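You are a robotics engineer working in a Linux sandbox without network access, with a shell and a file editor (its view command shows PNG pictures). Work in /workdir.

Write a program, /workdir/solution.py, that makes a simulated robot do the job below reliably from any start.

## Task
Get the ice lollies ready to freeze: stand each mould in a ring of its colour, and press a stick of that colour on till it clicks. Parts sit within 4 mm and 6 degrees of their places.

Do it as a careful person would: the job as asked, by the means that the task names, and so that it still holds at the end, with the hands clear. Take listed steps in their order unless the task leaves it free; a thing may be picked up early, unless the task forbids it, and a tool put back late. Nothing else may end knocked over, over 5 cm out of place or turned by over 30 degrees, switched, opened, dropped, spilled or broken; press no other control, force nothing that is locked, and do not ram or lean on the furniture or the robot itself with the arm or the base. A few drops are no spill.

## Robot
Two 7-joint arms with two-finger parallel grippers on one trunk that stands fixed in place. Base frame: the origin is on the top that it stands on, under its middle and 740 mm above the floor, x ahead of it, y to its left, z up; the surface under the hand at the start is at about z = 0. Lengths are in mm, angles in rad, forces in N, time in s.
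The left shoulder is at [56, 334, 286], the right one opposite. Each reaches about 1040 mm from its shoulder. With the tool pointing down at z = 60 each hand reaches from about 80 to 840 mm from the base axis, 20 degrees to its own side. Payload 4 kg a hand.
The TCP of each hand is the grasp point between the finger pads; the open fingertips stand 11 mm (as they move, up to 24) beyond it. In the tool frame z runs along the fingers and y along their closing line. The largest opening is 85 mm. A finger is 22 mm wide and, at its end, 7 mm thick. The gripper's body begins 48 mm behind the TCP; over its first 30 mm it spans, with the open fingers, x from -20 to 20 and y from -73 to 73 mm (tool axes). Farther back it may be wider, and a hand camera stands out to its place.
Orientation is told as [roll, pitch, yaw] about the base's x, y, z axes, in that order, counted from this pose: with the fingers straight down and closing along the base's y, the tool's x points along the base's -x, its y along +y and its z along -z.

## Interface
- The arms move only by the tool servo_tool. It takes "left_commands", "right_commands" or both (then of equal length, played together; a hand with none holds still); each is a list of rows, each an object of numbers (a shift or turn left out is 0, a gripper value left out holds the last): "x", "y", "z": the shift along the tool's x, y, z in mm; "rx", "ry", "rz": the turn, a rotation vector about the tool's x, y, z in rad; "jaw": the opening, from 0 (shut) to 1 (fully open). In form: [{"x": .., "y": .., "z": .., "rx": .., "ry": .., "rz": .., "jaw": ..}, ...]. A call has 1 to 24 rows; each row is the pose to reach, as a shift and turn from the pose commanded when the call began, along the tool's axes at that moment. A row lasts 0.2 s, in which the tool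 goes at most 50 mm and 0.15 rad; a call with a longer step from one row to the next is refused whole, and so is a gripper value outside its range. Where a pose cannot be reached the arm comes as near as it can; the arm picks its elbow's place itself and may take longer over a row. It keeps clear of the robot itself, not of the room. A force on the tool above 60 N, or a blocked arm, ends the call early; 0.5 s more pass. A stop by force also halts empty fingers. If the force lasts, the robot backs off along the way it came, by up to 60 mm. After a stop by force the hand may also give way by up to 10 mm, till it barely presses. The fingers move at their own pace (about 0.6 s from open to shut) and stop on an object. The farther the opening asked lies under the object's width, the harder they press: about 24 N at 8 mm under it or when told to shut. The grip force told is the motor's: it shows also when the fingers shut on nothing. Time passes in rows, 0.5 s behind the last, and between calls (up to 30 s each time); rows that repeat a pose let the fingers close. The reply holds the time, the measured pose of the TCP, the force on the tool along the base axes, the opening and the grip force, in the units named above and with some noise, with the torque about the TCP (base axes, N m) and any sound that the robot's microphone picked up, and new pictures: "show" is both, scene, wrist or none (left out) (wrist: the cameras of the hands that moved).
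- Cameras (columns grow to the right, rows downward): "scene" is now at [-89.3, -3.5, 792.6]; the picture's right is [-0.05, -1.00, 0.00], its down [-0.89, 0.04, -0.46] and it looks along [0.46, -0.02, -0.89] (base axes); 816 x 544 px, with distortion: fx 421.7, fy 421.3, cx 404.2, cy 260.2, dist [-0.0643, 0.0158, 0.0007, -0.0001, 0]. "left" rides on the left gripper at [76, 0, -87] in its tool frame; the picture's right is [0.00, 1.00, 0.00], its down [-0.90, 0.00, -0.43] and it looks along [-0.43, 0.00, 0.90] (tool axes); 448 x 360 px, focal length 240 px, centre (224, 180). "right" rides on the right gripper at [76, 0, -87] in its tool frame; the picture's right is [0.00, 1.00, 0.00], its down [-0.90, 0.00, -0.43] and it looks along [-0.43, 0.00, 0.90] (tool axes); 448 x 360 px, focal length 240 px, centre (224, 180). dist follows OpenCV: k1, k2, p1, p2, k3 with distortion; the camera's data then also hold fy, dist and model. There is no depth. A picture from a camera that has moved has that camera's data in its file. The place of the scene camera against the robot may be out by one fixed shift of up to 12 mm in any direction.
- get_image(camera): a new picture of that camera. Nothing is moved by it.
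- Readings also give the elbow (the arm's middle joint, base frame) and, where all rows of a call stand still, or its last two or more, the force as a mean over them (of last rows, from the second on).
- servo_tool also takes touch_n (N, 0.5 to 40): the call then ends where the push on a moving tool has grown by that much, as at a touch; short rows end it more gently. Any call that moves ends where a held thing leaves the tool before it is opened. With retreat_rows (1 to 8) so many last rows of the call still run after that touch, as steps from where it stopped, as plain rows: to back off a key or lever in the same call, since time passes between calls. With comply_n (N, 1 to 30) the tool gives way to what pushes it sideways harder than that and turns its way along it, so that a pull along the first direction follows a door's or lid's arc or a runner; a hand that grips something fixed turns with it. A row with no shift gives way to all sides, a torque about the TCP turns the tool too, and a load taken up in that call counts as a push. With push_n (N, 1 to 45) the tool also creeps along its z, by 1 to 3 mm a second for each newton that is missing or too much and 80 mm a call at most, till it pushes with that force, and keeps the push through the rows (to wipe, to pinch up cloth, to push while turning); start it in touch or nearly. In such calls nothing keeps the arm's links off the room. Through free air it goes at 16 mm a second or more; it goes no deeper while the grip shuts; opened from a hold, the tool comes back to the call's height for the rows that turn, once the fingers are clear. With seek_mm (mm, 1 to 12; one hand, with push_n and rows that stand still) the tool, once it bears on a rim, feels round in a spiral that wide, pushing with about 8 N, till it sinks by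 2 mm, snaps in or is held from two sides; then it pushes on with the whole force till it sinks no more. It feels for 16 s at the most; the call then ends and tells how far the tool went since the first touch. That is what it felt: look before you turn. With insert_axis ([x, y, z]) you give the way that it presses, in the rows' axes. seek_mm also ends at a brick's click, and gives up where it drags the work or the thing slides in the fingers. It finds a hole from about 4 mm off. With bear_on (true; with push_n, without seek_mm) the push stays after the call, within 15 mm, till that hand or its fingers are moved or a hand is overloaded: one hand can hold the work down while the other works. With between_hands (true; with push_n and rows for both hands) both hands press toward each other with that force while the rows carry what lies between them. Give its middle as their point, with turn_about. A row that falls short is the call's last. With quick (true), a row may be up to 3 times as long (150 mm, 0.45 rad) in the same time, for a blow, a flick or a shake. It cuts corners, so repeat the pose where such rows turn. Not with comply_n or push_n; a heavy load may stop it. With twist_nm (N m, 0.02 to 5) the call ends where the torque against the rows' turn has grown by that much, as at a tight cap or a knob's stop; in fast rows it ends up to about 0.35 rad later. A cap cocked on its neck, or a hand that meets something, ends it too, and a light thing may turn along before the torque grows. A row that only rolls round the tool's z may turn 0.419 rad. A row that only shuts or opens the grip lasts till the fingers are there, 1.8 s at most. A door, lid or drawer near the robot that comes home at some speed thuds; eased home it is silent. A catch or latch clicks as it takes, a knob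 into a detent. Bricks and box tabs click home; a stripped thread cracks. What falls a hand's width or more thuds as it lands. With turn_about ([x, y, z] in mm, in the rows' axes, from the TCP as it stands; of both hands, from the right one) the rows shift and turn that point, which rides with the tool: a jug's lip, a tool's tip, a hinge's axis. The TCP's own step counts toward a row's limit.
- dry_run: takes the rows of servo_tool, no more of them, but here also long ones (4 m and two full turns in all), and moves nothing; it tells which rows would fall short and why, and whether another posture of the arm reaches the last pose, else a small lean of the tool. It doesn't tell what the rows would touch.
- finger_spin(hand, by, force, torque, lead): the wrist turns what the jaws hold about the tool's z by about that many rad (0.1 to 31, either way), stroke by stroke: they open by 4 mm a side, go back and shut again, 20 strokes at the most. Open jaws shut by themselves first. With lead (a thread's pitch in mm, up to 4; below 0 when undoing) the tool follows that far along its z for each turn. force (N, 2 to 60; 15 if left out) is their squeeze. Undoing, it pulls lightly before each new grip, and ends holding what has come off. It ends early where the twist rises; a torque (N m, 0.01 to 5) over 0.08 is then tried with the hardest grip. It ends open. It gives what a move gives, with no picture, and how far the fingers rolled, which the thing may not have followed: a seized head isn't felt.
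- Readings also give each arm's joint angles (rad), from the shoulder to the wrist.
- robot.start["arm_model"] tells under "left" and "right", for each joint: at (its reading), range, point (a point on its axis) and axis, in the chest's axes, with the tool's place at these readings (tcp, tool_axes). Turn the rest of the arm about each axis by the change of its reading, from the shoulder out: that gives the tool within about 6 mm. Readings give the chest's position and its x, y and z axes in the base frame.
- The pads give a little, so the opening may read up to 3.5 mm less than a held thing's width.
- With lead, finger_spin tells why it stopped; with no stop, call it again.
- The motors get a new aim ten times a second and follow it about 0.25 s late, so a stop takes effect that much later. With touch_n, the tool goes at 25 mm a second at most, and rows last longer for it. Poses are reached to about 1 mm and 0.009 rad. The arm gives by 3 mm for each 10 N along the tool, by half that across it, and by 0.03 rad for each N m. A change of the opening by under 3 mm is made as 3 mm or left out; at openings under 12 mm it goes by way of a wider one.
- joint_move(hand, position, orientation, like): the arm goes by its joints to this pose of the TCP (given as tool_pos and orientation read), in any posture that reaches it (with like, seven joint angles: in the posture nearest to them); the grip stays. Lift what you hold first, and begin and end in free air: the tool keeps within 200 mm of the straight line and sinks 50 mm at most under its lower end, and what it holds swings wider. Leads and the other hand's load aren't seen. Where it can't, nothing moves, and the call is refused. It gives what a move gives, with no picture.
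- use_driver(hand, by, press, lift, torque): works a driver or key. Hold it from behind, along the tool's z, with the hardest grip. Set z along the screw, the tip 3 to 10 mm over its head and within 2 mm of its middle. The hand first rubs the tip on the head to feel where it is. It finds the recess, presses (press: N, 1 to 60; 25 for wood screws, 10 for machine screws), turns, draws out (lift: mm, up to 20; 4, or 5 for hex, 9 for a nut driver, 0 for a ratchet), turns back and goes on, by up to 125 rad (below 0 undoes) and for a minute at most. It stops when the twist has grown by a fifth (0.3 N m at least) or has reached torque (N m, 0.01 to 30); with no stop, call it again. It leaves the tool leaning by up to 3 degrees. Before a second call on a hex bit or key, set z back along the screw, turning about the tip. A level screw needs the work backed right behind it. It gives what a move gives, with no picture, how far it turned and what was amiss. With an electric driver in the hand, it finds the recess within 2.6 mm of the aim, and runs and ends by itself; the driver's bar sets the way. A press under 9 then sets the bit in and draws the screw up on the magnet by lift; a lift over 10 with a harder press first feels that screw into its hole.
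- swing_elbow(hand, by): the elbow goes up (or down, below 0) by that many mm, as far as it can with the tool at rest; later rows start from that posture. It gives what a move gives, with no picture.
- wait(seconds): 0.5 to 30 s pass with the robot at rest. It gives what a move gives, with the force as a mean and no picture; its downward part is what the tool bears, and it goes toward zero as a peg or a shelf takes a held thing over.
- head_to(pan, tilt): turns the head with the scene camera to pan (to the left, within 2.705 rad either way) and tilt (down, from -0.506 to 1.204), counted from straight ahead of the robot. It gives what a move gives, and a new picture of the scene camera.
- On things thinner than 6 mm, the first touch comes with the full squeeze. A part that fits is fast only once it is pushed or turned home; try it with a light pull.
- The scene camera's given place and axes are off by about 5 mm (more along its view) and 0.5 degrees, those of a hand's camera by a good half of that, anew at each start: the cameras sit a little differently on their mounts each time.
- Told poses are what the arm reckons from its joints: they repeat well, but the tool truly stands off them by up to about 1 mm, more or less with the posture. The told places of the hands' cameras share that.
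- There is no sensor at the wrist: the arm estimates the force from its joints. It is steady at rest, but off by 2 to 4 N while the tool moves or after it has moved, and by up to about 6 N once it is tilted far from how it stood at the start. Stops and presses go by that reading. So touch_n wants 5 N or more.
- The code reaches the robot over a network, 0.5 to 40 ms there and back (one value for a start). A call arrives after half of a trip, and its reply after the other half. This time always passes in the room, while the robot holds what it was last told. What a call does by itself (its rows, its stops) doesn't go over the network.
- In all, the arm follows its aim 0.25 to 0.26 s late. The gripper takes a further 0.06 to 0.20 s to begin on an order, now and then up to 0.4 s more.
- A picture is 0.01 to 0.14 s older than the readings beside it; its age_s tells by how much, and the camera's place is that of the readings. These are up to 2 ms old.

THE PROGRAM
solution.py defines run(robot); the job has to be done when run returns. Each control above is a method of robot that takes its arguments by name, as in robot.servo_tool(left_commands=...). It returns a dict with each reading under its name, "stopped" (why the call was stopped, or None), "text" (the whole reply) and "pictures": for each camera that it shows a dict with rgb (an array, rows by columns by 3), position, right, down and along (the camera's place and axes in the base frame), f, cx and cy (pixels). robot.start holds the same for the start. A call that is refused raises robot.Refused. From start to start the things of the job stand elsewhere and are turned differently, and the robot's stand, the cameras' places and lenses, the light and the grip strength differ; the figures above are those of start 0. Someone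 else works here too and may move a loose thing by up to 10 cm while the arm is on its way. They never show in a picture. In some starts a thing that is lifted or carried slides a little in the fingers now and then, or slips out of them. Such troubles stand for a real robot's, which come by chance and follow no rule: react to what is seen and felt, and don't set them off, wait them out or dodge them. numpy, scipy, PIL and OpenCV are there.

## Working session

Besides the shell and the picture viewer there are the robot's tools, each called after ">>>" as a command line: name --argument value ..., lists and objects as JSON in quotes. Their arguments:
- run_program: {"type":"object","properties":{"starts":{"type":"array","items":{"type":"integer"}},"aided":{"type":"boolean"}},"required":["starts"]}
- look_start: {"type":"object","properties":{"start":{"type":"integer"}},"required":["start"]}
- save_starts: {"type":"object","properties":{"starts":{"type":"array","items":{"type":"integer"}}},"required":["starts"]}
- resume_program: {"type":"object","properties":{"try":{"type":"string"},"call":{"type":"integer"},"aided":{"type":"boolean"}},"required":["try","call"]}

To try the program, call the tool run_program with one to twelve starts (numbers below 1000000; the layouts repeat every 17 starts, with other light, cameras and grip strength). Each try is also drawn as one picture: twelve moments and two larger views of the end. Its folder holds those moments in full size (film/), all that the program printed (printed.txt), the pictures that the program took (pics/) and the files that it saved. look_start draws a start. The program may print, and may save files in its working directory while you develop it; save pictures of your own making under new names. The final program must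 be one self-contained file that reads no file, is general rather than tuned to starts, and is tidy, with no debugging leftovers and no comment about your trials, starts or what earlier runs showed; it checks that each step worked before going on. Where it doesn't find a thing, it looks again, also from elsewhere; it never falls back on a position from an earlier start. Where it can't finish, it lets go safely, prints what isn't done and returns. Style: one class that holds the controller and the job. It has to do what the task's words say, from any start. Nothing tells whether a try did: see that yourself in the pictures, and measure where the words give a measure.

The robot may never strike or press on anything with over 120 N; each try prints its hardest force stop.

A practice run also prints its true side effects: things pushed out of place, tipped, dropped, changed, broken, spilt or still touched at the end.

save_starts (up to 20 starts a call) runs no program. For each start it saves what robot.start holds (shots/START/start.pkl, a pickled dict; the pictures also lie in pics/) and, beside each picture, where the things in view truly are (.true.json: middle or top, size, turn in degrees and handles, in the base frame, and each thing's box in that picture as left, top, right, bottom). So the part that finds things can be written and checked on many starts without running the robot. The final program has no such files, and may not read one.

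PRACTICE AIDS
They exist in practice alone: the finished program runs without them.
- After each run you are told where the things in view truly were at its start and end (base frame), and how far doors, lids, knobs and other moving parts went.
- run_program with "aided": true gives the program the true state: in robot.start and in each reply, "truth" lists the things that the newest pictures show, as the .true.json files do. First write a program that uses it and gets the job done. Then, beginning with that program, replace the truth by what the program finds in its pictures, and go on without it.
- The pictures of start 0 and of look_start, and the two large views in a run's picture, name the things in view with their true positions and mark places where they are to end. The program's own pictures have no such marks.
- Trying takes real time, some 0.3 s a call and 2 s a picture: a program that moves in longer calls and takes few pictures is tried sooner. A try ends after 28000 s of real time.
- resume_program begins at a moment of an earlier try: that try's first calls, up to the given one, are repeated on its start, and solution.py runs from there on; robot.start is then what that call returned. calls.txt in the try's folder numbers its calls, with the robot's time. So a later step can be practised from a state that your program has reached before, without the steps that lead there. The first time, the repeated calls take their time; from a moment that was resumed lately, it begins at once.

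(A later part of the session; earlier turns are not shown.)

```bash
cd /workdir; cat src/40_arm.py src/50_plan.py
```

```text
    # ------------------------------------------------------------------ the arms' model

    def read_arm(self, hand):
        """An arm's joint axes, moved to where they lie with all joints at zero."""
        model = self.robot.start["arm_model"][hand]
        chest = np.array(self.robot.start["chest position"])
        low, high = np.array(model["range"]).T
        arm = SimpleNamespace(points=np.array(model["point"]) + chest, axes=self.unit(np.array(model["axis"])),
                              tcp=np.array(model["tcp"]) + chest, low=low, high=high,
                              frame=Rotation.from_matrix(np.array(model["tool_axes"]).T).as_matrix())
        arm.tcp, arm.frame, arm.points, arm.axes = (part[0] for part in self.forward(arm, -np.array([model["at"]])))
        return arm

    def forward(self, arm, q):
        """For n postures: the TCP, the tool's axes, and each joint's point and axis."""
        turns = self.turn((q[..., None] * arm.axes).reshape(-1, 3)).reshape(len(q), 7, 3, 3)
        frame, shift, points, axes = np.eye(3)[None], np.zeros((len(q), 3)), [], []
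        for i in range(7):
            points.append(frame @ arm.points[i] + shift)
            frame = frame @ turns[:, i]
            axes.append(frame @ arm.axes[i])
            shift = points[-1] - frame @ arm.points[i]
        return frame @ arm.tcp + shift, frame @ arm.frame, np.stack(points, 1), np.stack(axes, 1)

    def follow(self, arm, q, p, R, rounds=3):
        """Postures for the poses, reached from q by the least joint motion, and which of them are sound."""
        for k in range(rounds + 1):
            tcp, frame, points, axes = self.forward(arm, q)
            error = np.hstack([(p - tcp) / 300, Rotation.from_matrix(R @ frame.transpose(0, 2, 1)).as_rotvec()])
            if k < rounds:
                rates = np.concatenate([np.cross(axes, tcp[:, None] - points) / 300, axes], 2)
                step = (rates @ np.linalg.solve(rates.transpose(0, 2, 1) @ rates + 1e-4 * np.eye(6),
                                                error[..., None]))[..., 0]
                q = q + step / np.maximum(np.abs(step).max(1, keepdims=True) / 0.3, 1)
        return q, (np.linalg.norm(error, axis=1) < 0.004) & (self.joint_room(arm, q) > 0.05)

    @staticmethod
    def joint_room(arm, q):
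        """How far postures are from a joint's end, or from a stretched elbow."""
        reserve = np.array([0.06, 0.06, 0.06, 0.0, 0.06, 0.06, 0.06])
        return np.minimum((np.minimum(q - arm.low, arm.high - q) - reserve).min(-1), q[..., 3] - 0.25)

    def postures(self, arm, p, R):
        """Rough postures for n poses: the pose's index, the joints, and how far the elbow is swung aside."""
        shoulder, elbow, wrist = arm.points[[1, 3, 5]]
        upper, lower = elbow[2] - shoulder[2], wrist[2] - elbow[2]
        index, swivel, flip_shoulder, flip_wrist = self.grid(
            np.arange(len(p)), (0.0, -0.4, 0.4, -0.8, 0.8, -1.2, 1.2), (0, 1), (0, 1))
        reach = (p - (arm.tcp[2] - wrist[2]) * R[:, :, 2] - shoulder)[index]
        length = np.linalg.norm(reach, axis=1)
        bend = np.arccos(np.clip((length ** 2 - upper ** 2 - lower ** 2) / (2 * upper * lower), -1, 1))
        ahead = self.unit(reach)
        level = self.unit(np.cross(UP, ahead))
        hinge = np.cos(swivel)[:, None] * level + np.sin(swivel)[:, None] * np.cross(ahead, level)
        lift = np.arctan2(lower * np.sin(bend), upper + lower * np.cos(bend))[:, None]
        along = np.cos(lift) * ahead + np.sin(lift) * np.cross(ahead, hinge)
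        upper_frame = np.stack([np.cross(hinge, along), hinge, along], 2)
        wrist_turn = (upper_frame @ self.turn(bend[:, None] * [0, 1, 0])).transpose(0, 2, 1) @ R[index] @ arm.frame.T

        def euler(m, flip):
            sign = 1 - 2 * flip
            return (np.arctan2(sign * m[:, 1, 2], sign * m[:, 0, 2]), sign * np.arccos(np.clip(m[:, 2, 2], -1, 1)),
                    np.arctan2(sign * m[:, 2, 1], -sign * m[:, 2, 0]))

        q = np.column_stack([*euler(upper_frame, flip_shoulder), bend, *euler(wrist_turn, flip_wrist)])
        q = q * np.sign(arm.axes.sum(1))
        sound = self.joint_room(arm, q) > 0.04
        return index[sound], q[sound], swivel[sound]

    @staticmethod
    def fingertip(gap):
        """How far the fingertips stand beyond the TCP at an opening."""
        return np.sqrt(57.15 ** 2 - (gap / 2 - 5.5) ** 2) - 32.5

    def hand_balls(self, gap):
        """Balls (x, y, z, radius) in the tool's frame that enclose the hand at an opening."""
        tip, half = self.fingertip(gap), gap / 2
        balls = [(0, 0, z, 40) for z in (-125, -165, -205, -245)]
        balls += [(0, 0, -310, 57), (79, 0, -100, 21), (52, 0, -115, 12), (-42, 0, -97, 20), (-42, 0, -113, 19)]
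        balls += [(50, y, -156, 25) for y in (-28, 0, 28)]
        for side in (-1, 1):
            balls += [(x, side * (half + 3.5), tip - 4, 4.5) for x in (-7, 7)]
            balls += [(x, side * (half + 7), tip - back, 7.5) for x in (-4, 4) for back in (13, 26)]
            balls += [(0, side * (half + 12), tip - 47, 19), (0, side * (half / 2 + 38), tip / 2 - 71, 16),
                      (0, side * (53 + half / 6), -85, 16), (0, side * 18, -72, 26)]
        return np.array(balls, float)

    def finger_boxes(self, hand):
        """Boxes round a hand's two fingers as they stand."""
        (p, R), gap = self.pose(hand), self.gap(hand)
        return [(p + R @ [0, side * (gap / 2 + 4.5), self.fingertip(gap) - 29], R, np.array([12.0, 5.0, 30.0]))
                for side in (-1, 1)]

    def body(self, hand, q, balls):
        """Centres and radii of balls that enclose an arm, and the given balls on its tool, for n postures."""
        tcp, frame, points, _ = self.forward(self.arms[hand], q)
        shares = np.array([0.25, 0.45, 0.65, 0.85, 1.0])[:, None]
        shoulder, elbow, wrist = (points[:, i, None] for i in (1, 3, 5))
        centres = np.concatenate([shoulder + shares * (elbow - shoulder), elbow + shares[:4] * (wrist - elbow),
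                                  tcp[:, None] + balls[:, :3] @ frame.transpose(0, 2, 1)], 1)
        return centres, np.concatenate([[60, 58, 58, 60, 68, 55, 52, 50, 52], balls[:, 3]])

    def joints(self, hand):
        return np.array(self.state[hand + "_joint angles"], float)

    def pose(self, hand):
        turn = Rotation.from_euler("xyz", self.state[hand + "_orientation"]).as_matrix()
        return np.array(self.state[hand + "_tool_pos"], float), turn @ TOOL_DOWN

    def gap(self, hand):
        return float(np.clip(self.state[hand + "_finger_gap"], 0, 85))

    def arm_balls(self, hand):
        """Centres and radii of balls that enclose an arm as it stands."""
        centres, radii = self.body(hand, self.joints(hand)[None], self.hand_balls(self.gap(hand)))
        return centres[0], radii

    def robot_balls(self):
        """Centres and radii of balls that enclose the whole robot as it stands."""
        centres, radii = map(list, zip(*map(self.arm_balls, HANDS)))
        for p, u, (low, high, r, _) in self.fixed_cylinders():
            stations = np.linspace(low, high, int((high - low) / r) + 2)
            centres.append(p + stations[:, None] * u)
            radii.append(np.full(len(stations), r))
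        return np.vstack(centres), np.concatenate(radii)

    def fixed_cylinders(self):
        """The parts of the robot that stay in place: the head's foot and post, and each arm's column."""
        cylinders = [(np.zeros(3), UP, (0.0, 60.0, 52.0, 52.0)),
                     (85 * UP, self.heading(0.0), (-100.0, 76.0, 36.0, 36.0)),
                     (np.array([-10.0, 0, 105.0]), self.heading(np.pi, 1.38), (0.0, 520.0, 20.0, 20.0))]
        for arm in self.arms.values():
            foot = arm.points[0] * [1, 1, 0]
            cylinders += [(foot, UP, (0.0, 220.0, 50.0, 50.0)), (foot, UP, (220.0, 335.0, 68.0, 68.0))]
        return cylinders

    # ------------------------------------------------------------------ clearance

    @staticmethod
    def excess(*beyond):
        """Signed distance to a shape, from how far points lie beyond its faces in each direction."""
        return np.sqrt(sum(np.maximum(part, 0) ** 2 for part in beyond)) + np.minimum(np.max(beyond, axis=0), 0)

    def to_cylinders(self, points, cylinders):
        nearest = np.full(points.shape[:-1], np.inf)
        for p, u, (low, high, *radii) in cylinders:
            along = (points - p) @ u
            across = np.sqrt(np.maximum(((points - p) ** 2).sum(-1) - along ** 2, 0))
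            nearest = np.minimum(nearest, self.excess(across - max(radii), np.maximum(low - along, along - high)))
        return nearest

    def to_boxes(self, points, boxes):
        nearest = np.full(points.shape[:-1], np.inf)
        for centre, axes, half in boxes:
            nearest = np.minimum(nearest, self.excess(*np.moveaxis(np.abs((points - centre) @ axes) - half, -1, 0)))
        return nearest

    @staticmethod
    def margin(radii):
        return 4 + 0.3 * radii

    def clearance(self, centres, radii, floor, ignore=None):
        """The least clearance of each of n sets of balls from a level floor and all that stands still."""
        distance = np.minimum(centres[..., 2] - floor, self.before_wall(centres) - 15)
        head = self.head, UP, (-170.0, 70.0, 100.0, 100.0)
        distance = np.minimum(distance, self.to_cylinders(centres, [head, *self.fixed_cylinders()]))
        if self.leaflet is not None:
            distance = np.minimum(distance, self.to_boxes(centres, [self.leaflet_box(10.0)]))
        if floor < TRAVEL_FLOOR:
            low = centres[..., 2] - radii - 2 * self.margin(radii) < TRAVEL_FLOOR
            solids = [(thing.p, thing.u, part) for thing in self.resting() if thing is not ignore
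                      for part in SOLID[thing.kind]]
            boxes = [self.box(place, size, 2.0) for place, size in self.furniture()]
            distance[low] = np.min([distance[low], self.to_cylinders(centres[low], solids),
                                    self.to_boxes(centres[low], boxes)], axis=0)
        return ((distance - radii) / self.margin(radii)).min(-1)

    def apart(self, centres, radii, others, other_radii):
        """The least clearance of each of n sets of balls from other balls, one set or n."""
        squared = ((centres ** 2).sum(-1)[..., None] + (others ** 2).sum(-1)[..., None, :]
                   - 2 * centres @ np.swapaxes(others, -1, -2))
        distance = (np.sqrt(np.maximum(squared, 0)) - other_radii).min(-1)
        return ((distance - radii) / self.margin(radii)).min(-1)

    def arm_clearance(self, hand, q, balls, floor, ignore=None, others=None):
        """The least clearance of an arm in n postures, also from itself and from the other arm's balls."""
        centres, radii = self.body(hand, q, balls)
        others = others or (self.arms[OTHER[hand]].points[1:2] + 90 * UP, np.array([62.0]))
        return np.min([self.clearance(centres[:, 2:], radii[2:], floor, ignore), self.apart(centres, radii, *others),
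                       self.apart(centres[:, 9:], radii[9:], centres[:, :5], radii[:5])], axis=0)

    def carried_balls(self, gap, grip=None):
        """Balls in the tool's frame that enclose the hand and what it holds by a grip."""
        if grip is None:
            return self.hand_balls(gap)
        mould, stick = ((-12, 23), (-38, 21), (-64, 21)), ((-54, 7), (-32, 9), (0, 24), (30, 10))
        load = [(*(grip.p + s * grip.u), r) for s, r in (mould if grip.part == "rim" else stick)]
        return np.vstack([self.hand_balls(gap), load])

    # ------------------------------------------------------------------ planning

    @staticmethod
    def effort(q, near):
        """About the seconds that a joint move takes; every cost is counted in these."""
        return 2.5 * np.abs(q - near).max(-1) + 0.5 * np.abs(q - near).sum(-1)

    @staticmethod
    def crowding(clearance):
        return 40 * np.maximum(1.2 - clearance, 0) ** 2 + 3 * np.maximum(2.5 - clearance, 0)

    def awkwardness(self, arm, q):
        return 50 * np.maximum(0.3 - self.joint_room(arm, q), 0) + 15 * np.maximum(0.35 - np.abs(q[..., 5]), 0)

    @staticmethod
    def away(R, side=UP):
        """The way nearest to straight up that keeps between the fingers and does not run against a side.

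        It is scaled to a rise of one.
        """
        way, closing = UP - np.clip(side[2], -0.7, 0) * side, R[..., 1]
        way = way - (closing @ way)[..., None] * closing
        return way / np.maximum(way[..., 2:], 0.5)

    def sweep(self, hand, q, p, R, heights, balls, ignore, side):
        """Follow n poses through heights above them: the postures, and the least clearance on the way."""
        path, least = [], np.inf
        for height in heights:
            q, sound = self.follow(self.arms[hand], q, p + height * self.away(R, side), R)
            least = np.minimum(least, np.where(sound, self.arm_clearance(hand, q, balls, 0.0, ignore), -1.0))
            path.append(q)
        return np.stack(path, 1), least

    def visits(self, hand, p, R, cost, near, gap, ignore=None, lift=LIFT, side=UP):
        """Ways for an arm to come straight down on one of n poses, roughly the cheapest first."""
        arm, balls = self.arms[hand], self.hand_balls(gap)
        clearance = self.clearance(p[:, None] + balls[:, :3] @ R.transpose(0, 2, 1), balls[:, 3], 0.0, ignore)
        usable = np.flatnonzero(clearance > TIGHT)
        if not len(usable):
            return
        index, q, swivel = self.postures(arm, p[usable], R[usable])
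        index = usable[index]
        cost = cost[index] + 2 * np.abs(swivel) + 14 * np.abs(R[index, 2, 1])
        order = np.argsort(cost + self.crowding(clearance[index]) + self.effort(q, near) + self.awkwardness(arm, q))
        for batch in filter(len, np.split(order, (60, 180, 420, 900))):
            which = index[batch]
            heights = lift * np.array([0, 0.12, 0.3, 0.6, 1])
            path, least = self.sweep(hand, q[batch], p[which], R[which], heights, balls, ignore, side)
            total = (cost[batch] + self.crowding(least) + self.effort(path[:, -1], near)
                     + self.awkwardness(arm, path).max(1))
            for k in np.argsort(total):
                if least[k] > TIGHT:
                    yield SimpleNamespace(hand=hand, index=which[k], p=p[which[k]], R=R[which[k]], path=path[k],
                                          top=path[k, -1], gap=gap, side=side, clearance=least[k], cost=total[k])

    def grip(self, part, tilt, opening, depth):
        """A way to hold a part: the thing's point and axis in the tool's frame."""
        sine, cosine = np.sin(np.radians(tilt)), np.cos(np.radians(tilt))
        finger = depth * abs(cosine) + 11 * abs(sine)
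        station = {"rim": -4.0, "handle": 8 + finger, "blade": -12 - finger - 35 * max(cosine, 0)}[part]
        u = np.array([sine, 0.0, -cosine])
        return SimpleNamespace(part=part, opening=opening, station=station, u=u,
                               p=(self.fingertip(GRIP_WIDTH[part]) - depth) * UP - station * u)

    def tool_poses(self, grip, p, u, closing):
        """Poses of the tool that hold a thing at (p, u) by a grip, for n rough closing lines."""
        closing = self.unit(np.cross(np.cross(u, np.atleast_2d(closing)), u))
        held = np.array([grip.u, [0, 1, 0], np.cross(grip.u, [0, 1, 0])])
        R = np.stack([np.broadcast_to(u, closing.shape), closing, np.cross(u, closing)], 2) @ held
        return p - R @ grip.p, R

    def closing_lines(self, u, rolls=(0.0,)):
        """Directions across a thing: all round an upright one, and level or rolled across a lying one."""
        if abs(u[2]) > 0.95:
            return self.heading(np.arange(24) * np.pi / 12)
        level = self.unit(np.cross(UP, u))
        return np.array([self.turn((roll + flip) * u) @ level for roll in rolls for flip in (0, np.pi)])

    def picks(self, hand, thing):
        """Visits that take a thing, roughly the cheapest first; failures on it stir the choice."""
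        upright, closing = thing.u[2] > 0.95, self.closing_lines(thing.u, (0.0, -0.25, 0.25, -0.5, 0.5))

        def by(part, opening, depth, surcharge):
            tilts = UPRIGHT_TILTS if upright else LYING_TILTS[part]
            grips = [self.grip(part, tilt, opening, depth) for tilt in tilts]
            p, R = map(np.concatenate, zip(*(self.tool_poses(grip, thing.p, thing.u, closing) for grip in grips)))
            cost = np.repeat(list(tilts.values()), len(closing)) + surcharge + REGRIP_COST * (part == "blade")
            cost = cost + thing.failures * self.random.uniform(10, 25, len(cost))
            side = -thing.u if part == "blade" else thing.u
            for visit in self.visits(hand, p, R, cost, self.joints(hand), opening, thing, side=side):
                visit.thing, visit.grip = thing, grips[visit.index // len(closing)]
                yield visit

        if thing.kind == "mould":
            return self.cheapest(by("rim", *setting) for setting in
                                 (GRIP_SETTINGS["rim"] if upright else LYING_RIM_SETTINGS))
        parts = ("handle",) if upright else ("handle", "blade")
        return self.cheapest(by(part, *setting) for part in parts for setting in GRIP_SETTINGS[part])

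    @staticmethod
    def cheapest(sources):
        return heapq.merge(*sources, key=lambda visit: visit.cost)

    def placings(self, hand, thing, grip, near):
        """Visits that bring a gripped thing to a ring that waits for it."""
        rings, closing = self.open_rings(thing), self.closing_lines(UP)
        if grip.part == "blade" or not rings:
            return
        p, R = map(np.concatenate, zip(*(self.tool_poses(grip, self.seat(ring), UP, closing) for ring in rings)))
        cost = thing.failures * self.random.uniform(0, 15, len(p))
        for visit in self.visits(hand, p, R, cost, near, grip.opening, thing):
            visit.ring = rings[visit.index // len(closing)]
            yield visit

    def first_reachable(self, visits, grip=None, start=None):
        """The first of a few visits to which the arm has a way, from a posture or from where it is."""
        for visit in itertools.islice(visits, 0, 24, 4):
            posture = self.joints(visit.hand) if start is None else start
            if self.route(visit.hand, posture, visit.top, self.carried_balls(visit.gap, grip), grip) is not None:
                return visit
        return None

    def choose(self, things):
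        """The cheapest pick of one of the things, counting what has to follow it, or None."""
        best, best_cost, tried = None, np.inf, []
        for pick in self.cheapest(self.picks(hand, thing) for hand in HANDS for thing in things):
            if pick.cost + 4 > best_cost or len(tried) > (20 if best else 150):
                break
            if any(pick.grip is other.grip and pick.top[5] * other.top[5] > 0 for other in tried):
                continue
            tried.append(pick)
            placings = self.placings(pick.hand, pick.thing, pick.grip, pick.top)
            placing = self.first_reachable(placings, pick.grip, pick.top)
            cost = pick.cost + min(placing.cost if placing else np.inf, self.regrip_cost(pick.thing, pick.grip))
            if cost < best_cost and self.first_reachable([pick]):
                best, best_cost = pick, cost
        return best

    @staticmethod
    def regrip_cost(thing, grip):
        """What laying a stick down to take it again adds to a pick; only a crosswise grip has use for it."""
        if grip.part == "blade":
            return 4.0
        return REGRIP_COST + 10 * thing.failures if grip.part == "handle" and abs(grip.u[0]) > 0.8 else np.inf

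    def layings(self, hand, thing, grip):
        """Visits that put a gripped thing on a bare part of the table, where the best grip can take it."""
        table = self.plan_view(self.look("scene"), "white", 0.0)
        bare = (cv2.blur(table, (25, 25)).ravel() < -0.9) & (self.cells % 50 == 0).all(1)
        axes = UP[None] if thing.kind == "mould" else self.heading(np.arange(8) * np.pi / 4)
        spots = np.column_stack([self.cells[bare], np.full(bare.sum(), self.depth_below(thing.kind, axes[0]))])
        spots = spots[self.clearance(spots[:, None], np.array([65.0]), -1000.0) > 0.3]
        spots = spots[np.argsort(np.linalg.norm(spots - self.seat(1), axis=1))[:40]]
        lies = [(p, u) for p in spots for u in axes]

        def visits(hand, grip, lies, gap):
            p, R = map(np.concatenate, zip(*(self.tool_poses(grip, p, u, self.closing_lines(u)) for p, u in lies)))
            return self.visits(hand, p, R, np.zeros(len(p)), self.joints(hand), gap)

        if lies and thing.kind == "stick":
            best = self.grip("handle", -45, *GRIP_SETTINGS["handle"][0][:2])
            easy = {visit.index // 2 for other in HANDS
                    for visit in itertools.islice(visits(other, best, lies, best.opening), 80) if visit.clearance > 1.1}
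            lies = [lies[k] for k in easy]
        return visits(hand, grip, lies, RELEASE_OPENING) if lies else ()

    def route(self, hand, start, goal, balls, grip=None, others=None):
        """Postures that lead from start to goal by straight joint moves, a mould upright; or None."""
        arm, upright = self.arms[hand], grip is not None and grip.part == "rim"
        ends = np.array([start, goal])
        at_ends = self.arm_clearance(hand, ends, balls, TRAVEL_FLOOR, others=others) - 0.1

        def tilt(q):
            return np.arccos(np.clip(self.forward(arm, q)[1][:, 2] @ grip.u, -1, 1))

        def strain(q):
            shape, q = q.shape[:-1], q.reshape(-1, 7)
            from_ends = np.maximum(np.abs(q[:, None] - ends).max(-1) - 0.4, 0)
            wanted = np.minimum((at_ends + from_ends).min(1), 1.0)
            total = np.maximum(wanted - self.arm_clearance(hand, q, balls, TRAVEL_FLOOR, others=others), 0)
            if upright:
                total += 10 * np.maximum(tilt(q) - 0.16 - tilt(ends).max(), 0)
            return total.reshape(shape).max(-1)

        def connect(a, b, depth):
            span = np.abs(b - a).max()
            if strain(np.linspace(a, b, int(span / 0.05) + 2)) == 0:
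                return [b]
            if depth == 0:
                return None
            scatter = self.random.normal(size=(80, 7)) * np.linspace(0, 0.15 + 0.15 * span, 80)[:, None]
            vias = np.clip((a + b) / 2 + scatter, arm.low + 0.2, arm.high - 0.2)
            if upright:
                p, R = self.forward(arm, vias)[:2]
                axis = np.cross(R @ grip.u, UP)
                righting = self.unit(axis) * np.arccos(np.clip(R[:, 2] @ grip.u, -1, 1))[:, None]
                vias, sound = self.follow(arm, vias, p, self.turn(righting) @ R, 8)
                vias = vias[sound]
            vias = vias[strain(vias[:, None]) == 0] if len(vias) else vias
            if not len(vias):
                return None
            legs = np.concatenate([np.linspace(a, vias, 6, axis=1), np.linspace(vias, b, 6, axis=1)], 1)
            for via in vias[np.argsort(8 * strain(legs) + self.effort(vias, a) + self.effort(vias, b))[:2]]:
                first = connect(a, via, depth - 1)
                second = first and connect(via, b, depth - 1)
                if second:
                    return first + second
            return None

        return connect(start, goal, 3)
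```

```bash
cd /workdir; cat src/60_move.py src/70_job.py
```

```text
    # ------------------------------------------------------------------ motion

    def command(self, control, **arguments):
        try:
            self.state = getattr(self.robot, control)(**arguments)
        except self.robot.Refused as refusal:
            raise RuntimeError(f"{control} was refused: {refusal}") from refusal
        self.clicks += any(line.startswith("heard") and ("snap" in line or "click" in line)
                           for line in self.state["text"].splitlines())

    def move(self, hand, p, R, step=35.0, **options):
        """Go straight towards a pose in rows of about step mm; returns how far from it the tool ends."""
        here, frame = self.pose(hand)
        change = np.append((p - here) @ frame, Rotation.from_matrix(frame.T @ R).as_rotvec())
        count = min(int(max(np.linalg.norm(change[:3]) / step, np.linalg.norm(change[3:]) / 0.12)) + 1, 23)
        rows = [dict(zip(("x", "y", "z", "rx", "ry", "rz"), (change * min(k / count, 1)).tolist()))
                for k in range(1, count + 2)]
        self.command("servo_tool", **{hand + "_commands": rows}, **options)
        return np.linalg.norm(self.pose(hand)[0] - p)

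    def go(self, hand, p, R):
        """Go straight to a pose through free air."""
        if self.move(hand, p, R) > 5:
            raise RuntimeError(f"the {hand} hand fell short of its pose")

    def feel(self, hand, p, R):
        """Go slowly towards a pose until the tool bears on something; returns how far above it it stops."""
        for force in (6.0, 8.0, 8.0):
            before = self.pose(hand)[0][2]
            self.move(hand, p, R, step=5.0, touch_n=force)
            height = self.pose(hand)[0][2]
            if not self.state["stopped"] or height - p[2] < 2 or before - height < 2:
                break
        return height - p[2]

    def set_jaws(self, hand, gap):
        self.command("servo_tool", **{hand + "_commands": [{"jaw": gap / FULL_OPENING}] * 3})

    def rise(self, hand):
        """Go straight up until the hand and its load are above everything on the table."""
        p, R = self.pose(hand)
        balls = self.carried_balls(self.gap(hand), self.grip_of(hand))
        lowest = (p[2] + balls[:, :3] @ R[2] - balls[:, 3] - self.margin(balls[:, 3])).min()
        if lowest < TRAVEL_FLOOR - 3:
            self.move(hand, p + (TRAVEL_FLOOR + 3 - lowest) * self.away(R), R)

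    def grip_of(self, hand):
        return self.load.grip if self.load and self.load.hand == hand else None

    def hop(self, hand, start, goal, splits=4):
        """One straight joint move, split until the tool's path is nearly straight too."""
        p, R = self.forward(self.arms[hand], np.linspace(start, goal, 9))[:2]
        bulge = np.linalg.norm(p - np.linspace(p[0], p[-1], 9), axis=1).max()
        if not splits or (bulge < 120 and p[:, 2].min() > p[[0, -1], 2].min() - 30):
            try:
                self.command("joint_move", hand=hand, position=p[-1].tolist(), like=goal.tolist(),
                             orientation=Rotation.from_matrix(R[-1] @ TOOL_DOWN).as_euler("xyz").tolist())
            except RuntimeError:
                if splits < 2:
                    raise
            else:
                self.check_load()
                if self.state["stopped"] or np.abs(self.joints(hand) - goal).max() > 0.4:
                    raise RuntimeError(f"the {hand} arm did not get to its posture")
                return
        self.hop(hand, start, (start + goal) / 2, splits - 1)
        self.hop(hand, (start + goal) / 2, goal, splits - 1)

    def travel(self, visit):
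        """Bring an arm to the top of a visit, once the other arm is out of the way."""
        hand, start, grip = visit.hand, self.joints(visit.hand), self.grip_of(visit.hand)
        balls = self.carried_balls(max(visit.gap, self.gap(hand)), grip)
        stops = self.route(hand, start, visit.top, balls, grip)
        if stops is None:
            raise RuntimeError(f"the {hand} arm has no free way")
        legs = list(zip([start] + stops, stops))
        postures = np.vstack([np.linspace(a, b, int(np.abs(b - a).max() / 0.15) + 2) for a, b in legs] + [visit.path])
        centres, radii = self.body(hand, postures, balls)
        swept = centres.reshape(-1, 3), np.tile(radii, len(postures))
        if self.apart(*self.arm_balls(OTHER[hand]), *swept) < 1:
            self.park(OTHER[hand], swept)
        for a, b in legs:
            if np.abs(b - a).max() > 0.01:
                self.hop(hand, a, b)

    def park(self, hand, swept=None):
        """Rest an arm high beside its shoulder, out of the head's view and clear of swept balls."""
        arm, start = self.arms[hand], self.joints(hand)
        signs, others = np.sign(arm.axes.sum(1)), self.arm_balls(OTHER[hand])
        bearing, lean = self.grid(np.radians(np.arange(-20, 161, 15)), (0.0, -0.3, -0.55))
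        zero = np.zeros(len(lean))
        rests = signs * np.column_stack([bearing * np.sign(arm.points[0, 1]), lean, zero, zero + 1.45, zero,
                                         zero + 1.6, zero + np.clip(start[6] * signs[6], -2.5, 2.5)])
        balls = self.hand_balls(self.gap(hand))
        clearance = self.arm_clearance(hand, rests, balls, TRAVEL_FLOOR, others=others)
        if swept is not None:
            clearance = np.minimum(clearance, self.apart(*self.body(hand, rests, balls), *swept))
        cost = 3 * np.abs(bearing - 0.5) - 2 * lean + self.crowding(clearance)
        for k in [k for k in np.argsort(cost) if clearance[k] > 0.6][:6]:
            stops = self.route(hand, start, rests[k], balls, others=others)
            if stops is not None:
                for a, b in zip([start] + stops, stops):
                    if np.abs(b - a).max() > 0.1:
                        self.hop(hand, a, b)
                return
        raise RuntimeError(f"the {hand} arm has no place to rest")

    def hover(self, hands, spot, height, yaws=np.arange(12) * np.pi / 6, tilts=(0.0, 0.3, -0.3, 0.6)):
        """Bring one of the hands to a height over a spot, with its camera looking at it; returns the hand."""
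        yaw, tilt = self.grid(yaws, tilts)
        R = self.turn(yaw[:, None] * UP) @ self.turn(tilt[:, None] * [0, 1, 0]) @ TOOL_DOWN
        p = np.array([spot[0], spot[1], STAND_SIZE[2]]) - (height - STAND_SIZE[2]) * R[:, :, 2]
        visits = self.cheapest(self.visits(hand, p, R, 15 * np.abs(tilt - tilts[0]), self.joints(hand), self.gap(hand),
                                           lift=0) for hand in hands)
        visit = self.first_reachable(visits)
        if visit is None:
            raise RuntimeError("no hand can look at the spot")
        self.travel(visit)
        return visit.hand

    def facing(self, hand):
        """The yaw of a hand, as hover counts it."""
        closing = self.pose(hand)[1][:, 1]
        return np.arctan2(-closing[0], closing[1])

    # ------------------------------------------------------------------ getting one's bearings

    def find_furniture(self):
        """Find the leaflet, the wall and the stand, moving the arms and the head if they are not in view."""
        view = self.make_view("scene", self.robot.start["pictures"]["scene"])
        pan, tilt = self.state["head pan, tilt"]
        for swing in (0.0, 0.45, -0.45, None):
            if self.leaflet is None:
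                self.find_leaflet(view)
            if self.stand is None:
                self.stand = self.find_stand(view)
            if self.stand is not None:
                self.read_ring_colours(view)
                if all(np.count_nonzero(self.ring_colours == colour) == 2 for colour in COLOURS):
                    return
                self.stand = None
            if swing is not None:
                for hand in HANDS:
                    self.park(hand)
                self.command("head_to", pan=pan + swing, tilt=tilt)
                view = self.take_view("scene")
        raise RuntimeError("the stand was not found")

    def fit_mount(self, views, spread, stand_spread):
        """Fit a camera's place on its mount, together with the stand, to views of the rings."""
        def outlines(x):
            for view in views:
                self.mount(view, x[3:])
            return [self.stand_outline(view, x[:3]) for view in views]

        for view in views:
            self.mark_known(view)
        values, _, support = self.fit(outlines, np.append(self.stand, np.zeros(6)),
                                      self.variances(stand_spread, np.repeat(spread, 3)), 12.0)
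        if support > 0.5:
            self.stand, self.correction[views[0].camera] = values[:3], values[3:]
        return support > 0.5

    def calibrate(self, hand):
        """Find how a hand's camera truly sits, by looking at the stand from three sides."""
        self.hover([hand], self.stand, 290.0)
        views = [self.take_view(hand)]
        stand = self.find_stand(views[0])
        if stand is not None:
            self.stand = stand
        spin = 1.4 * np.sign(self.joints(hand)[6] * self.arms[hand].axes[6, 2])
        for height in (190.0, 230.0):
            self.hover([hand], self.stand, height, self.facing(hand) + spin * np.array([1.0, 1.15]))
            views.append(self.take_view(hand))
        if not self.fit_mount(views, (3.0, 0.007), (10.0, 10.0, 0.1)):
            raise RuntimeError(f"the {hand} camera's views of the stand do not agree")

    def get_bearings(self):
        self.find_furniture()
        for hand in HANDS:
            for _ in range(3):
                if self.attempt(self.calibrate, hand):
                    break
        for hand in HANDS:
            self.attempt(self.park, hand)
        view = self.take_view("scene")
        self.fit_mount([view], (8.0, 0.008), (0.1, 0.1, 0.001))
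        self.mount(view, self.correction["scene"])
        self.find_leaflet(view)
        self.covariances["stand"] = self.variances(1.0, 1.0, 0.005)
        self.look("scene")

    def search(self):
        """Look with a hand at the place on the table that is most in doubt."""
        extra = [thing for thing in self.loose() if self.surplus(thing.kind, thing.colour) > 0 and not thing.failures]
        if extra:
            suspect = max(extra, key=lambda thing: thing.grain / thing.quality ** 2)
            suspect.failures += 1
            spot = suspect.p
        else:
            points = np.pad(self.cells, ((0, 0), (0, 1)))
            on_table = self.on_table(points, 30) & (self.to_cylinders(points, self.fixed_cylinders()) > 20)
            doubt = cv2.GaussianBlur((self.doubt * on_table).reshape(PLAN_CELLS), (0, 0), 8).ravel()
            spot = self.cells[(doubt * on_table).argmax()]
        try:
            hand = self.hover(HANDS, spot, 250.0)
            self.look(hand)
            self.look("scene")
        finally:
            self.doubt[self.near(spot, 130)] *= 0.02

    # ------------------------------------------------------------------ the job

    def above(self, visit, height):
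        return visit.p + height * self.away(visit.R, visit.side)

    def aim(self, visit, p, u, grip, ignore):
        """Correct a visit for a thing that is, or belongs, at (p, u), and line the hand up over it."""
        hand = visit.hand
        p, R = (part[0] for part in self.tool_poses(grip, p, u, visit.R[:, 1]))
        if np.linalg.norm(p - visit.p) > 30 or Rotation.from_matrix(R @ visit.R.T).magnitude() > 0.4:
            raise RuntimeError("the hand's goal has moved")
        height = self.pose(hand)[0][2] - p[2]
        _, clearance = self.sweep(hand, self.joints(hand)[None], p[None], R[None], np.linspace(height, 0, 6),
                                  self.hand_balls(visit.gap), ignore, visit.side)
        if clearance[0] < TIGHT / 2:
            raise RuntimeError("the way down is not free")
        visit.p, visit.R = p, R
        self.go(hand, self.above(visit, height), R)

    def take(self, pick):
        """Take a thing, looking at it from above and again from close by."""
        hand, thing, kind = pick.hand, pick.thing, pick.thing.kind
        thing.failures += 1
        self.set_jaws(hand, pick.gap)
        self.travel(pick)
        for height in (50.0, None):
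            if self.look(hand) is not thing.view or thing.kind != kind:
                if thing.failures > 3:
                    self.forget(thing)
                raise RuntimeError(f"the {thing.colour} {kind} is not where it was")
            self.aim(pick, thing.p, thing.u, pick.grip, thing)
            if height:
                self.go(hand, self.above(pick, height), pick.R)
        if self.feel(hand, pick.p, pick.R) > 3:
            raise RuntimeError(f"the hand met something on its way to the {thing.colour} {kind}")
        self.set_jaws(hand, 28.0 if kind == "mould" else 0.0)
        self.load = SimpleNamespace(hand=hand, thing=thing, grip=pick.grip, pick=pick, tries=0, lifted=False,
                                    covariance=self.variances(1.2, 1.2, 0.03))
        self.check_load()
        self.move(hand, self.above(pick, LIFT), pick.R)
        self.check_load()
        self.load.lifted = True
        thing.failures -= 1

    def deliver(self):
        """Bring the load to its ring; if this grip does not serve, put it down to take it anew."""
        load = self.load
        hand, thing, grip = load.hand, load.thing, load.grip
        load.tries += 1
        placing = None
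        if load.tries < 3:
            placing = self.first_reachable(self.placings(hand, thing, grip, self.joints(hand)), grip)
        if placing and placing.cost <= self.regrip_cost(thing, grip):
            self.place(placing)
        elif load.tries < 6 and (laying := self.first_reachable(self.layings(hand, thing, grip), grip)):
            self.set_down(laying)
        elif placing:
            self.place(placing)
        elif load.tries < 8:
            self.set_down(load.pick)
        else:
            self.let_go()

    def place(self, placing):
        """Carry the load to a ring of its colour and put it in."""
        hand, thing, ring = placing.hand, self.load.thing, placing.ring
        thing.failures += 1
        self.travel(placing)
        for height in (72.0, None):
            view = self.look(hand)
            self.refit_grip(view)
            count, mouth = self.read_ring(view, ring)
            if count not in (None, KINDS.index(thing.kind)):
                self.rings_in_doubt = True
                raise RuntimeError(f"the {thing.colour} ring is not as it should be")
            self.aim(placing, mouth, UP, self.load.grip, thing)
            if height:
                self.go(hand, self.above(placing, height), placing.R)
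            self.check_load()
        if thing.kind == "mould":
            self.insert_mould(placing)
        else:
            thing.clicked = self.insert_stick(placing)
        self.set_jaws(hand, placing.gap)
        self.load = None
        thing.ring, thing.p, thing.u, thing.failures = ring, self.seat(ring), UP, 0
        self.go(hand, self.above(placing, 25.0), placing.R)
        if self.read_ring(self.look(hand), ring)[0] not in (None, KINDS.index(thing.kind) + 1):
            self.rings_in_doubt = True
        self.rise(hand)
        self.look("scene")

    def insert_mould(self, placing):
        """Lower a mould until it stands; one that has slid in the fingers stands sooner."""
        short = self.feel(placing.hand, placing.p - 8 * UP, placing.R) - 8
        self.check_load()
        if short > 28:
            raise RuntimeError("the mould does not go into its ring")

    def insert_stick(self, placing):
        """Lower a stick into its mould, feeling for the mouth if it bears on the rim; True if it clicks."""
        hand, clicks = placing.hand, self.clicks

        def short():
            self.check_load()
            return 0.0 if self.clicks > clicks else self.pose(hand)[0][2] - placing.p[2]

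        self.move(hand, placing.p - 8 * UP, placing.R, step=5.0, touch_n=7.0)
        if 4.5 < short() < 30:
            self.command("servo_tool", **{hand + "_commands": [{}, {}]}, push_n=20.0, seek_mm=8.0,
                         insert_axis=(-placing.R[2]).tolist())
        if short() > 4.5:
            raise RuntimeError("the stick does not go into its mould")
        return self.clicks > clicks or self.push(hand, placing.p, placing.R, (15.0, 28.0))

    def push(self, hand, p, R, forces):
        """Press down past a pose, harder each time; True as soon as something clicks."""
        clicks = self.clicks
        for force in forces:
            self.move(hand, p - (4 + 0.4 * force) * UP, R, step=1.5, touch_n=force)
            if self.clicks > clicks:
                return True
        return False

    def press(self, stick):
        """Press a seated stick home from above with the shut fingertips."""
        stick.failures += 1
        R = self.turn(np.arange(12)[:, None] * np.pi / 6 * UP) @ TOOL_DOWN
        p = np.tile(stick.p + (HANDLE_END[1] + self.fingertip(0.0)) * UP, (len(R), 1))
        visit = self.first_reachable(self.cheapest(
            self.visits(hand, p, R, np.zeros(len(R)), self.joints(hand), 0.0, stick, 50.0) for hand in HANDS))
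        if visit is None:
            raise RuntimeError(f"no hand can press the {stick.colour} stick")
        self.set_jaws(visit.hand, 0.0)
        self.travel(visit)
        self.go(visit.hand, self.above(visit, 12.0), visit.R)
        stick.clicked = self.push(visit.hand, visit.p, visit.R, (20.0, 30.0, 40.0))
        self.go(visit.hand, self.above(visit, 50.0), visit.R)
        self.rings_in_doubt = not stick.clicked

    def set_down(self, visit):
        """Let go of the load where a visit rests it on the table or the holder."""
        self.travel(visit)
        self.go(visit.hand, self.above(visit, 70.0), visit.R)
        self.feel(visit.hand, visit.p - UP, visit.R)
        self.release(visit.gap)

    def let_go(self):
        """Lower the load where it is until it rests on something, and release it."""
        p, R = self.pose(self.load.hand)
        self.feel(self.load.hand, p * [1, 1, 0], R)
        self.release(RELEASE_OPENING)

    def release(self, gap):
        self.check_load()
        hand, thing = self.load.hand, self.load.thing
        self.follow_load()
        self.set_jaws(hand, gap)
        self.load = None
        thing.failures += 1
        thing.leaning, thing.grain, thing.covariance = False, 10.0, self.freedom(thing.u, True)
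        self.rise(hand)
        self.look(hand)

    def inspect(self):
        """Look into the rings from several sides; what is seen there counts, not what was put there."""
        self.rings_in_doubt = False
        unread, yaws = list(range(len(RING_PLACES))), np.arange(12) * np.pi / 6
        for _ in range(3):
            hand = self.hover(HANDS, self.stand, 250.0, yaws, (-0.6, -0.45))
            view = self.look(hand)
            for ring, (count, _) in [(ring, self.read_ring(view, ring)) for ring in unread]:
                if count is not None:
                    self.settle_ring(ring, count)
                    unread.remove(ring)
            if not unread:
                return
            yaws = yaws[np.cos(yaws - self.facing(hand)) < 0.7]

    def undone(self):
        jobs = []
        for ring, colour in enumerate(self.ring_colours):
            stick = self.seated("stick", ring)
            if not self.seated("mould", ring):
                jobs.append(f"one {colour} ring has no mould")
            elif not stick or not stick.clicked:
                jobs.append(f"one {colour} mould has no stick clicked on")
        return jobs

    def attempt(self, step, *arguments):
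        """Run a step; if it fails, say why, bring the hands up and return False."""
        try:
            step(*arguments)
            return True
        except RuntimeError as trouble:
            print(f"{step.__name__}: {trouble}")
        for hand in HANDS:
            with contextlib.suppress(RuntimeError):
                if not self.grip_of(hand) and self.state[hand + "_grasp_force"] > 5:
                    self.set_jaws(hand, min(self.gap(hand) + 22, FULL_OPENING))
                self.rise(hand)
        return False

    def next_pick(self):
        for kind in KINDS:
            pick = self.choose([thing for thing in self.loose()
                                if thing.kind == kind and thing.failures < 7 and self.open_rings(thing)])
            if pick:
                return pick
        return None

    def work(self):
        """Do whatever is next until nothing is left to do or to try."""
        searches = 0
        for _ in range(150):
            unpressed = [thing for thing in self.things if thing.kind == "stick" and thing.ring is not None
                         and not thing.clicked and thing.failures < 3]
            missing = any(self.surplus(kind, colour) < 0 for kind in KINDS for colour in COLOURS)
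            if self.load:
                self.attempt(self.deliver)
            elif self.rings_in_doubt:
                self.attempt(self.inspect)
            elif unpressed:
                self.attempt(self.press, unpressed[0])
            elif not self.undone():
                self.attempt(self.inspect)
                if not self.undone():
                    return
            elif not (missing and searches < 4) and (pick := self.next_pick()):
                searches = searches if missing else 0
                self.attempt(self.take, pick)
            elif searches < 25:
                searches += 1
                self.attempt(self.search)
            else:
                return

    def run(self):
        if self.attempt(self.get_bearings):
            self.work()
        if self.load:
            self.attempt(self.let_go)
        for hand in HANDS:
            self.attempt(self.park, hand)
        for job in self.undone() if self.stand is not None else ["nothing was put into the stand"]:
            print("Not done:", job)


def run(robot):
    LollyJob(robot).run()
```

```bash
cd /workdir; cat dev/harness.py dev/brief.sh dev/full.sh dev/replay.py dev/ed.py; ls runs
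```

```text
# ======================================================================= debug harness (never in the final file)
import pickle, time, traceback, functools


def _true_pose(t):
    c = np.array(t['centre']); tilt = np.radians(t['tilt']); yaw = np.radians(t['yaw'])
    u = np.array([-np.cos(yaw) * np.sin(tilt), -np.sin(yaw) * np.sin(tilt), np.cos(tilt)])
    return (c + u * (40 if 'mould' in t['name'] else 11.5)), u


def _f(v, n=1):
    return '[' + ' '.join(('%.' + str(n) + 'f') % x for x in np.ravel(v)) + ']'


INJECT = {}


class Spy:
    def __init__(s, robot):
        s.robot = robot; s.start = robot.start; s.Refused = robot.Refused; s.n = 0; s.log = []; s.truth = robot.start.get('truth'); s.pics = 0; s.t = 0

    def __getattr__(s, name):
        def call(**k):
            s.n += 1
            try:
                r = getattr(s.robot, name)(**k)
            except s.Refused as e:
                print('    #%d %s REFUSED %s' % (s.n, name, e), k.get('hand'), _f(k.get('position', [])), _f(k.get('like', []), 2)); s.log.append((s.n, name, k, {'refused': str(e), 'pictures': {}})); raise
            if r.get('truth'): s.truth = r['truth']
            s.t = r.get('t', s.t)
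            s.log.append((s.n, name, k, {**r, 'pictures': {c: {a: b for a, b in p.items() if a != 'rgb'} for c, p in r.get('pictures', {}).items()}}))
            extra = [l for l in r['text'].splitlines() if l.startswith(('heard', 'seek', 'note', 'went'))]
            if name == 'get_image':
                s.pics += 1
            elif r.get('stopped') or extra or k.get('touch_n') or k.get('push_n') or any('jaw' in row for h in HANDS for row in k.get(h + '_commands', [])):
                h = k.get('hand') or ('left' if 'left_commands' in k else 'right')
                print('    #%d t%.0f %s %s %s p%s F%s gap %.1f/%.0f %s %s' % (s.n, s.t, name, h[0], {a: b for a, b in k.items() if 'commands' not in a and a not in ('like', 'position', 'orientation', 'hand')},
                      _f(r[h + '_tool_pos']), _f(r[h + '_ft_force']), r[h + '_finger_gap'], r[h + '_grasp_force'], (r.get('stopped') or '')[:110], extra or ''))
            return r
        return call


class Debug(LollyJob):
    def vs(s, thing, p=None):
        T = [t for t in s.robot.truth or [] if t['name'] == thing.colour + ' lolly ' + thing.kind]
        p = thing.p if p is None else p
        if not T: return ''
        c = p - thing.u * (40 if thing.kind == 'mould' else 11.5)
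        t = min(T, key=lambda t: np.linalg.norm(c - t['centre']))
        return 'ERR %s %.0fdeg' % (_f(c - t['centre']), np.degrees(np.arccos(np.clip(thing.u[2], -1, 1))) - t['tilt'])

    def desc(s, t):
        return '%s %s p%s u%s q%.2f g%.1f f%d%s %s' % (t.colour, t.kind, _f(t.p, 0), _f(t.u, 2), getattr(t, 'quality', 0), getattr(t, 'grain', 0), t.failures, ' LEAN' * getattr(t, 'leaning', 0), s.vs(t))

    def piece_vs(s, name, place):
        T = [t for t in s.robot.truth or [] if t['name'].endswith(name)]
        if not T or place is None: return ''
        return '%sERR %s %.1f' % (name, _f(place[:2] - T[0]['centre'][:2]), (np.degrees(place[2]) - T[0]['yaw'] + 90) % 180 - 90)

    def take_view(s, camera):
        v = super().take_view(camera); L = s.load
        s.robot.log[-1][3].update(state={a: b for a, b in s.state.items() if a not in ('pictures', 'truth')}, correction=s.correction[camera].copy(), stand=None if s.stand is None else s.stand.copy(), holder=s.holder, leaflet=s.leaflet, wall=s.wall, ring_colours=s.ring_colours,
                                  things=[{a: b for a, b in vars(t).items() if a != 'view'} for t in s.things], balance=s.balance, covariances=dict(s.covariances))
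        if L: s.robot.log[-1][3]['load'] = dict(kind=L.thing.kind, colour=L.thing.colour, p=L.grip.p.copy(), u=L.grip.u.copy(), part=L.grip.part, hand=L.hand, station=L.grip.station, covariance=L.covariance)
        return v

    def attempt(s, step, *a):
        print('== #%d t%.0f %s' % (s.robot.n, s.robot.t, step.__name__), [x for x in a if isinstance(x, str)] or '')
        return super().attempt(step, *a)

    def fit_mount(s, views, *a):
        ok = super().fit_mount(views, *a); c = s.correction[views[0].camera]
        print('  mount', views[0].camera, ok, _f(c[:3]), _f(c[3:] * 1000), 'stand', _f(s.stand, 2), s.piece_vs('stand', s.stand))
        return ok

    def get_bearings(s):
        super().get_bearings()
        print('  holder', s.holder, s.piece_vs('holder', s.holder), 'leaflet', s.leaflet, 'wall', s.wall, s.ring_colours)
        for t in s.things: print('  ', s.desc(t))

    def look(s, camera):
        before = list(s.things); old = {'stand': s.stand, 'holder': s.holder}
        v = super().look(camera)
        for t in s.things:
            if not any(t is o for o in before) and before: print('  #%d %s NEW' % (s.robot.n, camera), s.desc(t))
        for t in before:
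            if not any(t is o for o in s.things): print('  #%d %s GONE' % (s.robot.n, camera), s.desc(t))
        for name, was in old.items():
            now = getattr(s, name)
            if was is not None and np.linalg.norm(now[:2] - was[:2]) > 2: print('  #%d %s %s MOVED %s' % (s.robot.n, camera, name, _f(now - was, 2)), s.piece_vs(name, now))
        return v

    takes = 0

    def take(s, pick):
        g = pick.grip
        print('  pick', pick.hand, g.part, 'b%.0f gap %.0f roll %.2f cl %.1f cost %.1f' % (np.degrees(np.arctan2(g.u[0], -g.u[2])), pick.gap, pick.R[2, 1], pick.clearance, pick.cost), s.desc(pick.thing))
        super().take(pick)
        s.takes += 1
        s.inject('lifted')

    def inject(s, when):
        how = INJECT.get((s.takes, when))
        if how is not None and s.load:
            del INJECT[s.takes, when]
            hand = s.load.hand; p, R = s.pose(hand); print('  INJECT', when, how)
            s.move(hand, p + how[:3], s.turn(np.array([how[3], 0, 0])) @ R)
            s.set_jaws(hand, 70.0); s.set_jaws(hand, 28.0 if s.load.thing.kind == 'mould' else 0.0)
            s.check_load()

    def aim(s, visit, p, u, grip, ignore, *a, **k):
        if s.load:
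            m = s.seated('mould', visit.ring)
            print('  #%d aim ring %s cost %.1f goal%s seat%s' % (s.robot.n, visit.ring, visit.cost, _f(p), _f(p - s.seat(visit.ring))), s.vs(m, p) if m else '', s.piece_vs('stand', s.stand), 'held', s.vs(s.load.thing))
            s.inject('over')
        else:
            print('  #%d aim' % s.robot.n, s.desc(ignore), s.piece_vs('holder', s.holder))
        return super().aim(visit, p, u, grip, ignore, *a, **k)

    def refit_grip(s, view):
        g = s.load.grip; p0, u0 = g.p.copy(), g.u.copy(); before = s.vs(s.load.thing)
        super().refit_grip(view)
        if np.abs(g.p - p0).max() > 1e-6:
            print('  #%d grip dp%s du %.1fdeg  before %s' % (s.robot.n, _f(g.p - p0), np.degrees(np.arctan2(g.u[0], -g.u[2]) - np.arctan2(u0[0], -u0[2])), before))

    def read_ring(s, view, ring):
        r = super().read_ring(view, ring)
        print('  #%d ring %d reads %s' % (s.robot.n, ring, r[0]))
        return r


def run(robot):
    spy = Spy(robot); t0 = time.time()
    try:
        Debug(spy).run()
    except Exception:
        print(traceback.format_exc())
    print('END t %.0f calls %d pics %d real %.0f cpu %.0f' % (spy.t, spy.n, spy.pics, time.time() - t0, time.process_time()))
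    pickle.dump([(0, 'start', {}, {**robot.start, 'pictures': {c: {a: b for a, b in p.items() if a != 'rgb'} for c, p in robot.start['pictures'].items()}})] + spy.log, open('log.pkl', 'wb'))
#!/bin/bash
# brief.sh rundir... : troubles only
for d in "$@"; do echo "##### $d"; grep -E "^[a-z_]+: |^Not done|^END|Traceback|Error|left the tool|thud|REFUSED|NEW|GONE|MOVED|INJECT|seek|== .*(search|inspect|press)" $d/printed.txt | cut -c1-170; done
#!/bin/bash
# full.sh rundir from to
sed 's/stopped in row \([0-9]*\) (.* hand): the force on the tool changed by as much as was asked.*commanded pose n[a-z ]* /STOP\1 /' $1/printed.txt | awk -v a=$2 -v b=$3 '{if (match($0,/#[0-9]+/)) n=substr($0,RSTART+1,RLENGTH-1)+0; if (n>=a && n<=b) print}' | cut -c1-200
"""Rebuild the job's state at a picture of a logged run."""
import sys; sys.path.insert(0,'dev')
from core import *; import pickle, glob, os, copy
from test_shots import true_pose
class Run:
    def __init__(s,d):
        s.d=d=d if d.startswith('runs') else 'runs/'+d
        s.L=pickle.load(open(d+'/log.pkl','rb')); s.start=s.L[0][3]
        for c in s.start['pictures']: s.start['pictures'][c]['rgb']=cv2.imread(f'{d}/pics/000_{c}.png')[:,:,::-1]
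        files=sorted(f for f in glob.glob(d+'/pics/*.png') if not os.path.basename(f).startswith('000'))
        files.sort(key=lambda f:int(os.path.basename(f).split('_')[0]))
        shots=[(n,c) for n,name,k,r in s.L[1:] for c in r['pictures']]
        assert len(files)==len(shots),(len(files),len(shots))
        s.file={n:f for (n,c),f in zip(shots,files)}; s.R={n:r for n,_,_,r in s.L}; s.K={n:(name,k) for n,name,k,r in s.L}
        s.j=LollyJob(SimpleNamespace(start=s.start))
        s.views=[n for n in s.file if 'state' in s.R[n]]
    def camera(s,n): return next(iter(s.R[n]['pictures']))
    def at(s,n):
        r=s.R[n]; j=s.j; c=s.camera(n); j.state=r['state']
        for k in('stand','holder','leaflet','wall','ring_colours'): setattr(j,k,copy.deepcopy(r[k]))
        j.covariances=copy.deepcopy(r.get('covariances',{'stand':np.diag([1,1,1e-4]),'holder':np.diag([100,100,.01])}))
        j.correction[c]=r['correction']; j.things=[SimpleNamespace(**{'view':None,'leaning':False,'covariance':np.diag([4,4,.1,.001,.001,.001]),**copy.deepcopy(t)}) for t in r['things']]; j.load=None
        if 'load' in r:
            l=r['load']; p,R=j.pose(l['hand'])
            t=min(j.things,key=lambda t:np.linalg.norm(t.p-p-R@l['p']))
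            j.load=SimpleNamespace(hand=l['hand'],thing=t,grip=SimpleNamespace(p=l['p'].copy(),u=l['u'].copy(),part=l['part'],station=l.get('station',0)),covariance=l.get('covariance'))
        pic=dict(r['pictures'][c],rgb=np.ascontiguousarray(cv2.imread(s.file[n])[:,:,::-1]))
        return j,j.make_view(c,pic),r.get('truth')
def show(j,v,things=(),sc=2,crop=None,base=None,label='',mask=True):
    im=(v.rgb[:,:,::-1] if base is None else np.dstack([base*255]*3) if base.ndim==2 else base).clip(0,255).astype(np.uint8).copy()
    if mask: im[v.robot]=im[v.robot]*0.6+np.array([100,0,0])
    im=cv2.resize(im,None,fx=sc,fy=sc,interpolation=cv2.INTER_CUBIC)
    for k,t in enumerate(things):
        P=t if isinstance(t,np.ndarray) else (lambda o:o[0][o[2]])(j.outline(v,j.coloured_parts(t.kind,t.u),t.p,t.u,2.))
        for x,y in j.project(v,P):
            if 0<=x<v.shape[1] and 0<=y<v.shape[0]: cv2.circle(im,(int(sc*(x+.5)),int(sc*(y+.5))),1,[(0,0,255),(255,255,0),(255,0,255)][k%3],-1)
    if crop is not None:
        c,w=crop; x,y=(j.project(v,c)*sc).astype(int); w=int(w*sc)
        im=cv2.copyMakeBorder(im,2*w,2*w,2*w,2*w,0); x=int(np.clip(x,-w,v.shape[1]*sc+w)); y=int(np.clip(y,-w,v.shape[0]*sc+w)); im=im[y+w:y+3*w,x+w:x+3*w].copy()
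    cv2.putText(im,label,(3,13),0,.45,(0,0,0),3); cv2.putText(im,label,(3,13),0,.45,(255,255,255),1)
    return im
def sheet(ims,cols,out='/tmp/m.png'):
    H=max(i.shape[0] for i in ims); W=max(i.shape[1] for i in ims)
    ims=[cv2.copyMakeBorder(i,0,H-i.shape[0]+2,0,W-i.shape[1]+2,0) for i in ims]
    while len(ims)%cols: ims.append(ims[0]*0)
    cv2.imwrite(out,np.vstack([np.hstack(ims[i:i+cols]) for i in range(0,len(ims),cols)]))
def sub(path, old, new, count=1):
    path='/workdir/'+path; s=open(path).read(); assert old in s, (path, old); open(path,'w').write(s.replace(old,new,count))
def between(path, a, b, new):
    path='/workdir/'+path; s=open(path).read(); i=s.index(a); k=s.index(b,i) if b else len(s); open(path,'w').write(s[:i]+new+s[k:])
002_start0
003_start0
004_start0
008_start0
009_start1
009_start2
009_start3
009_start4
```

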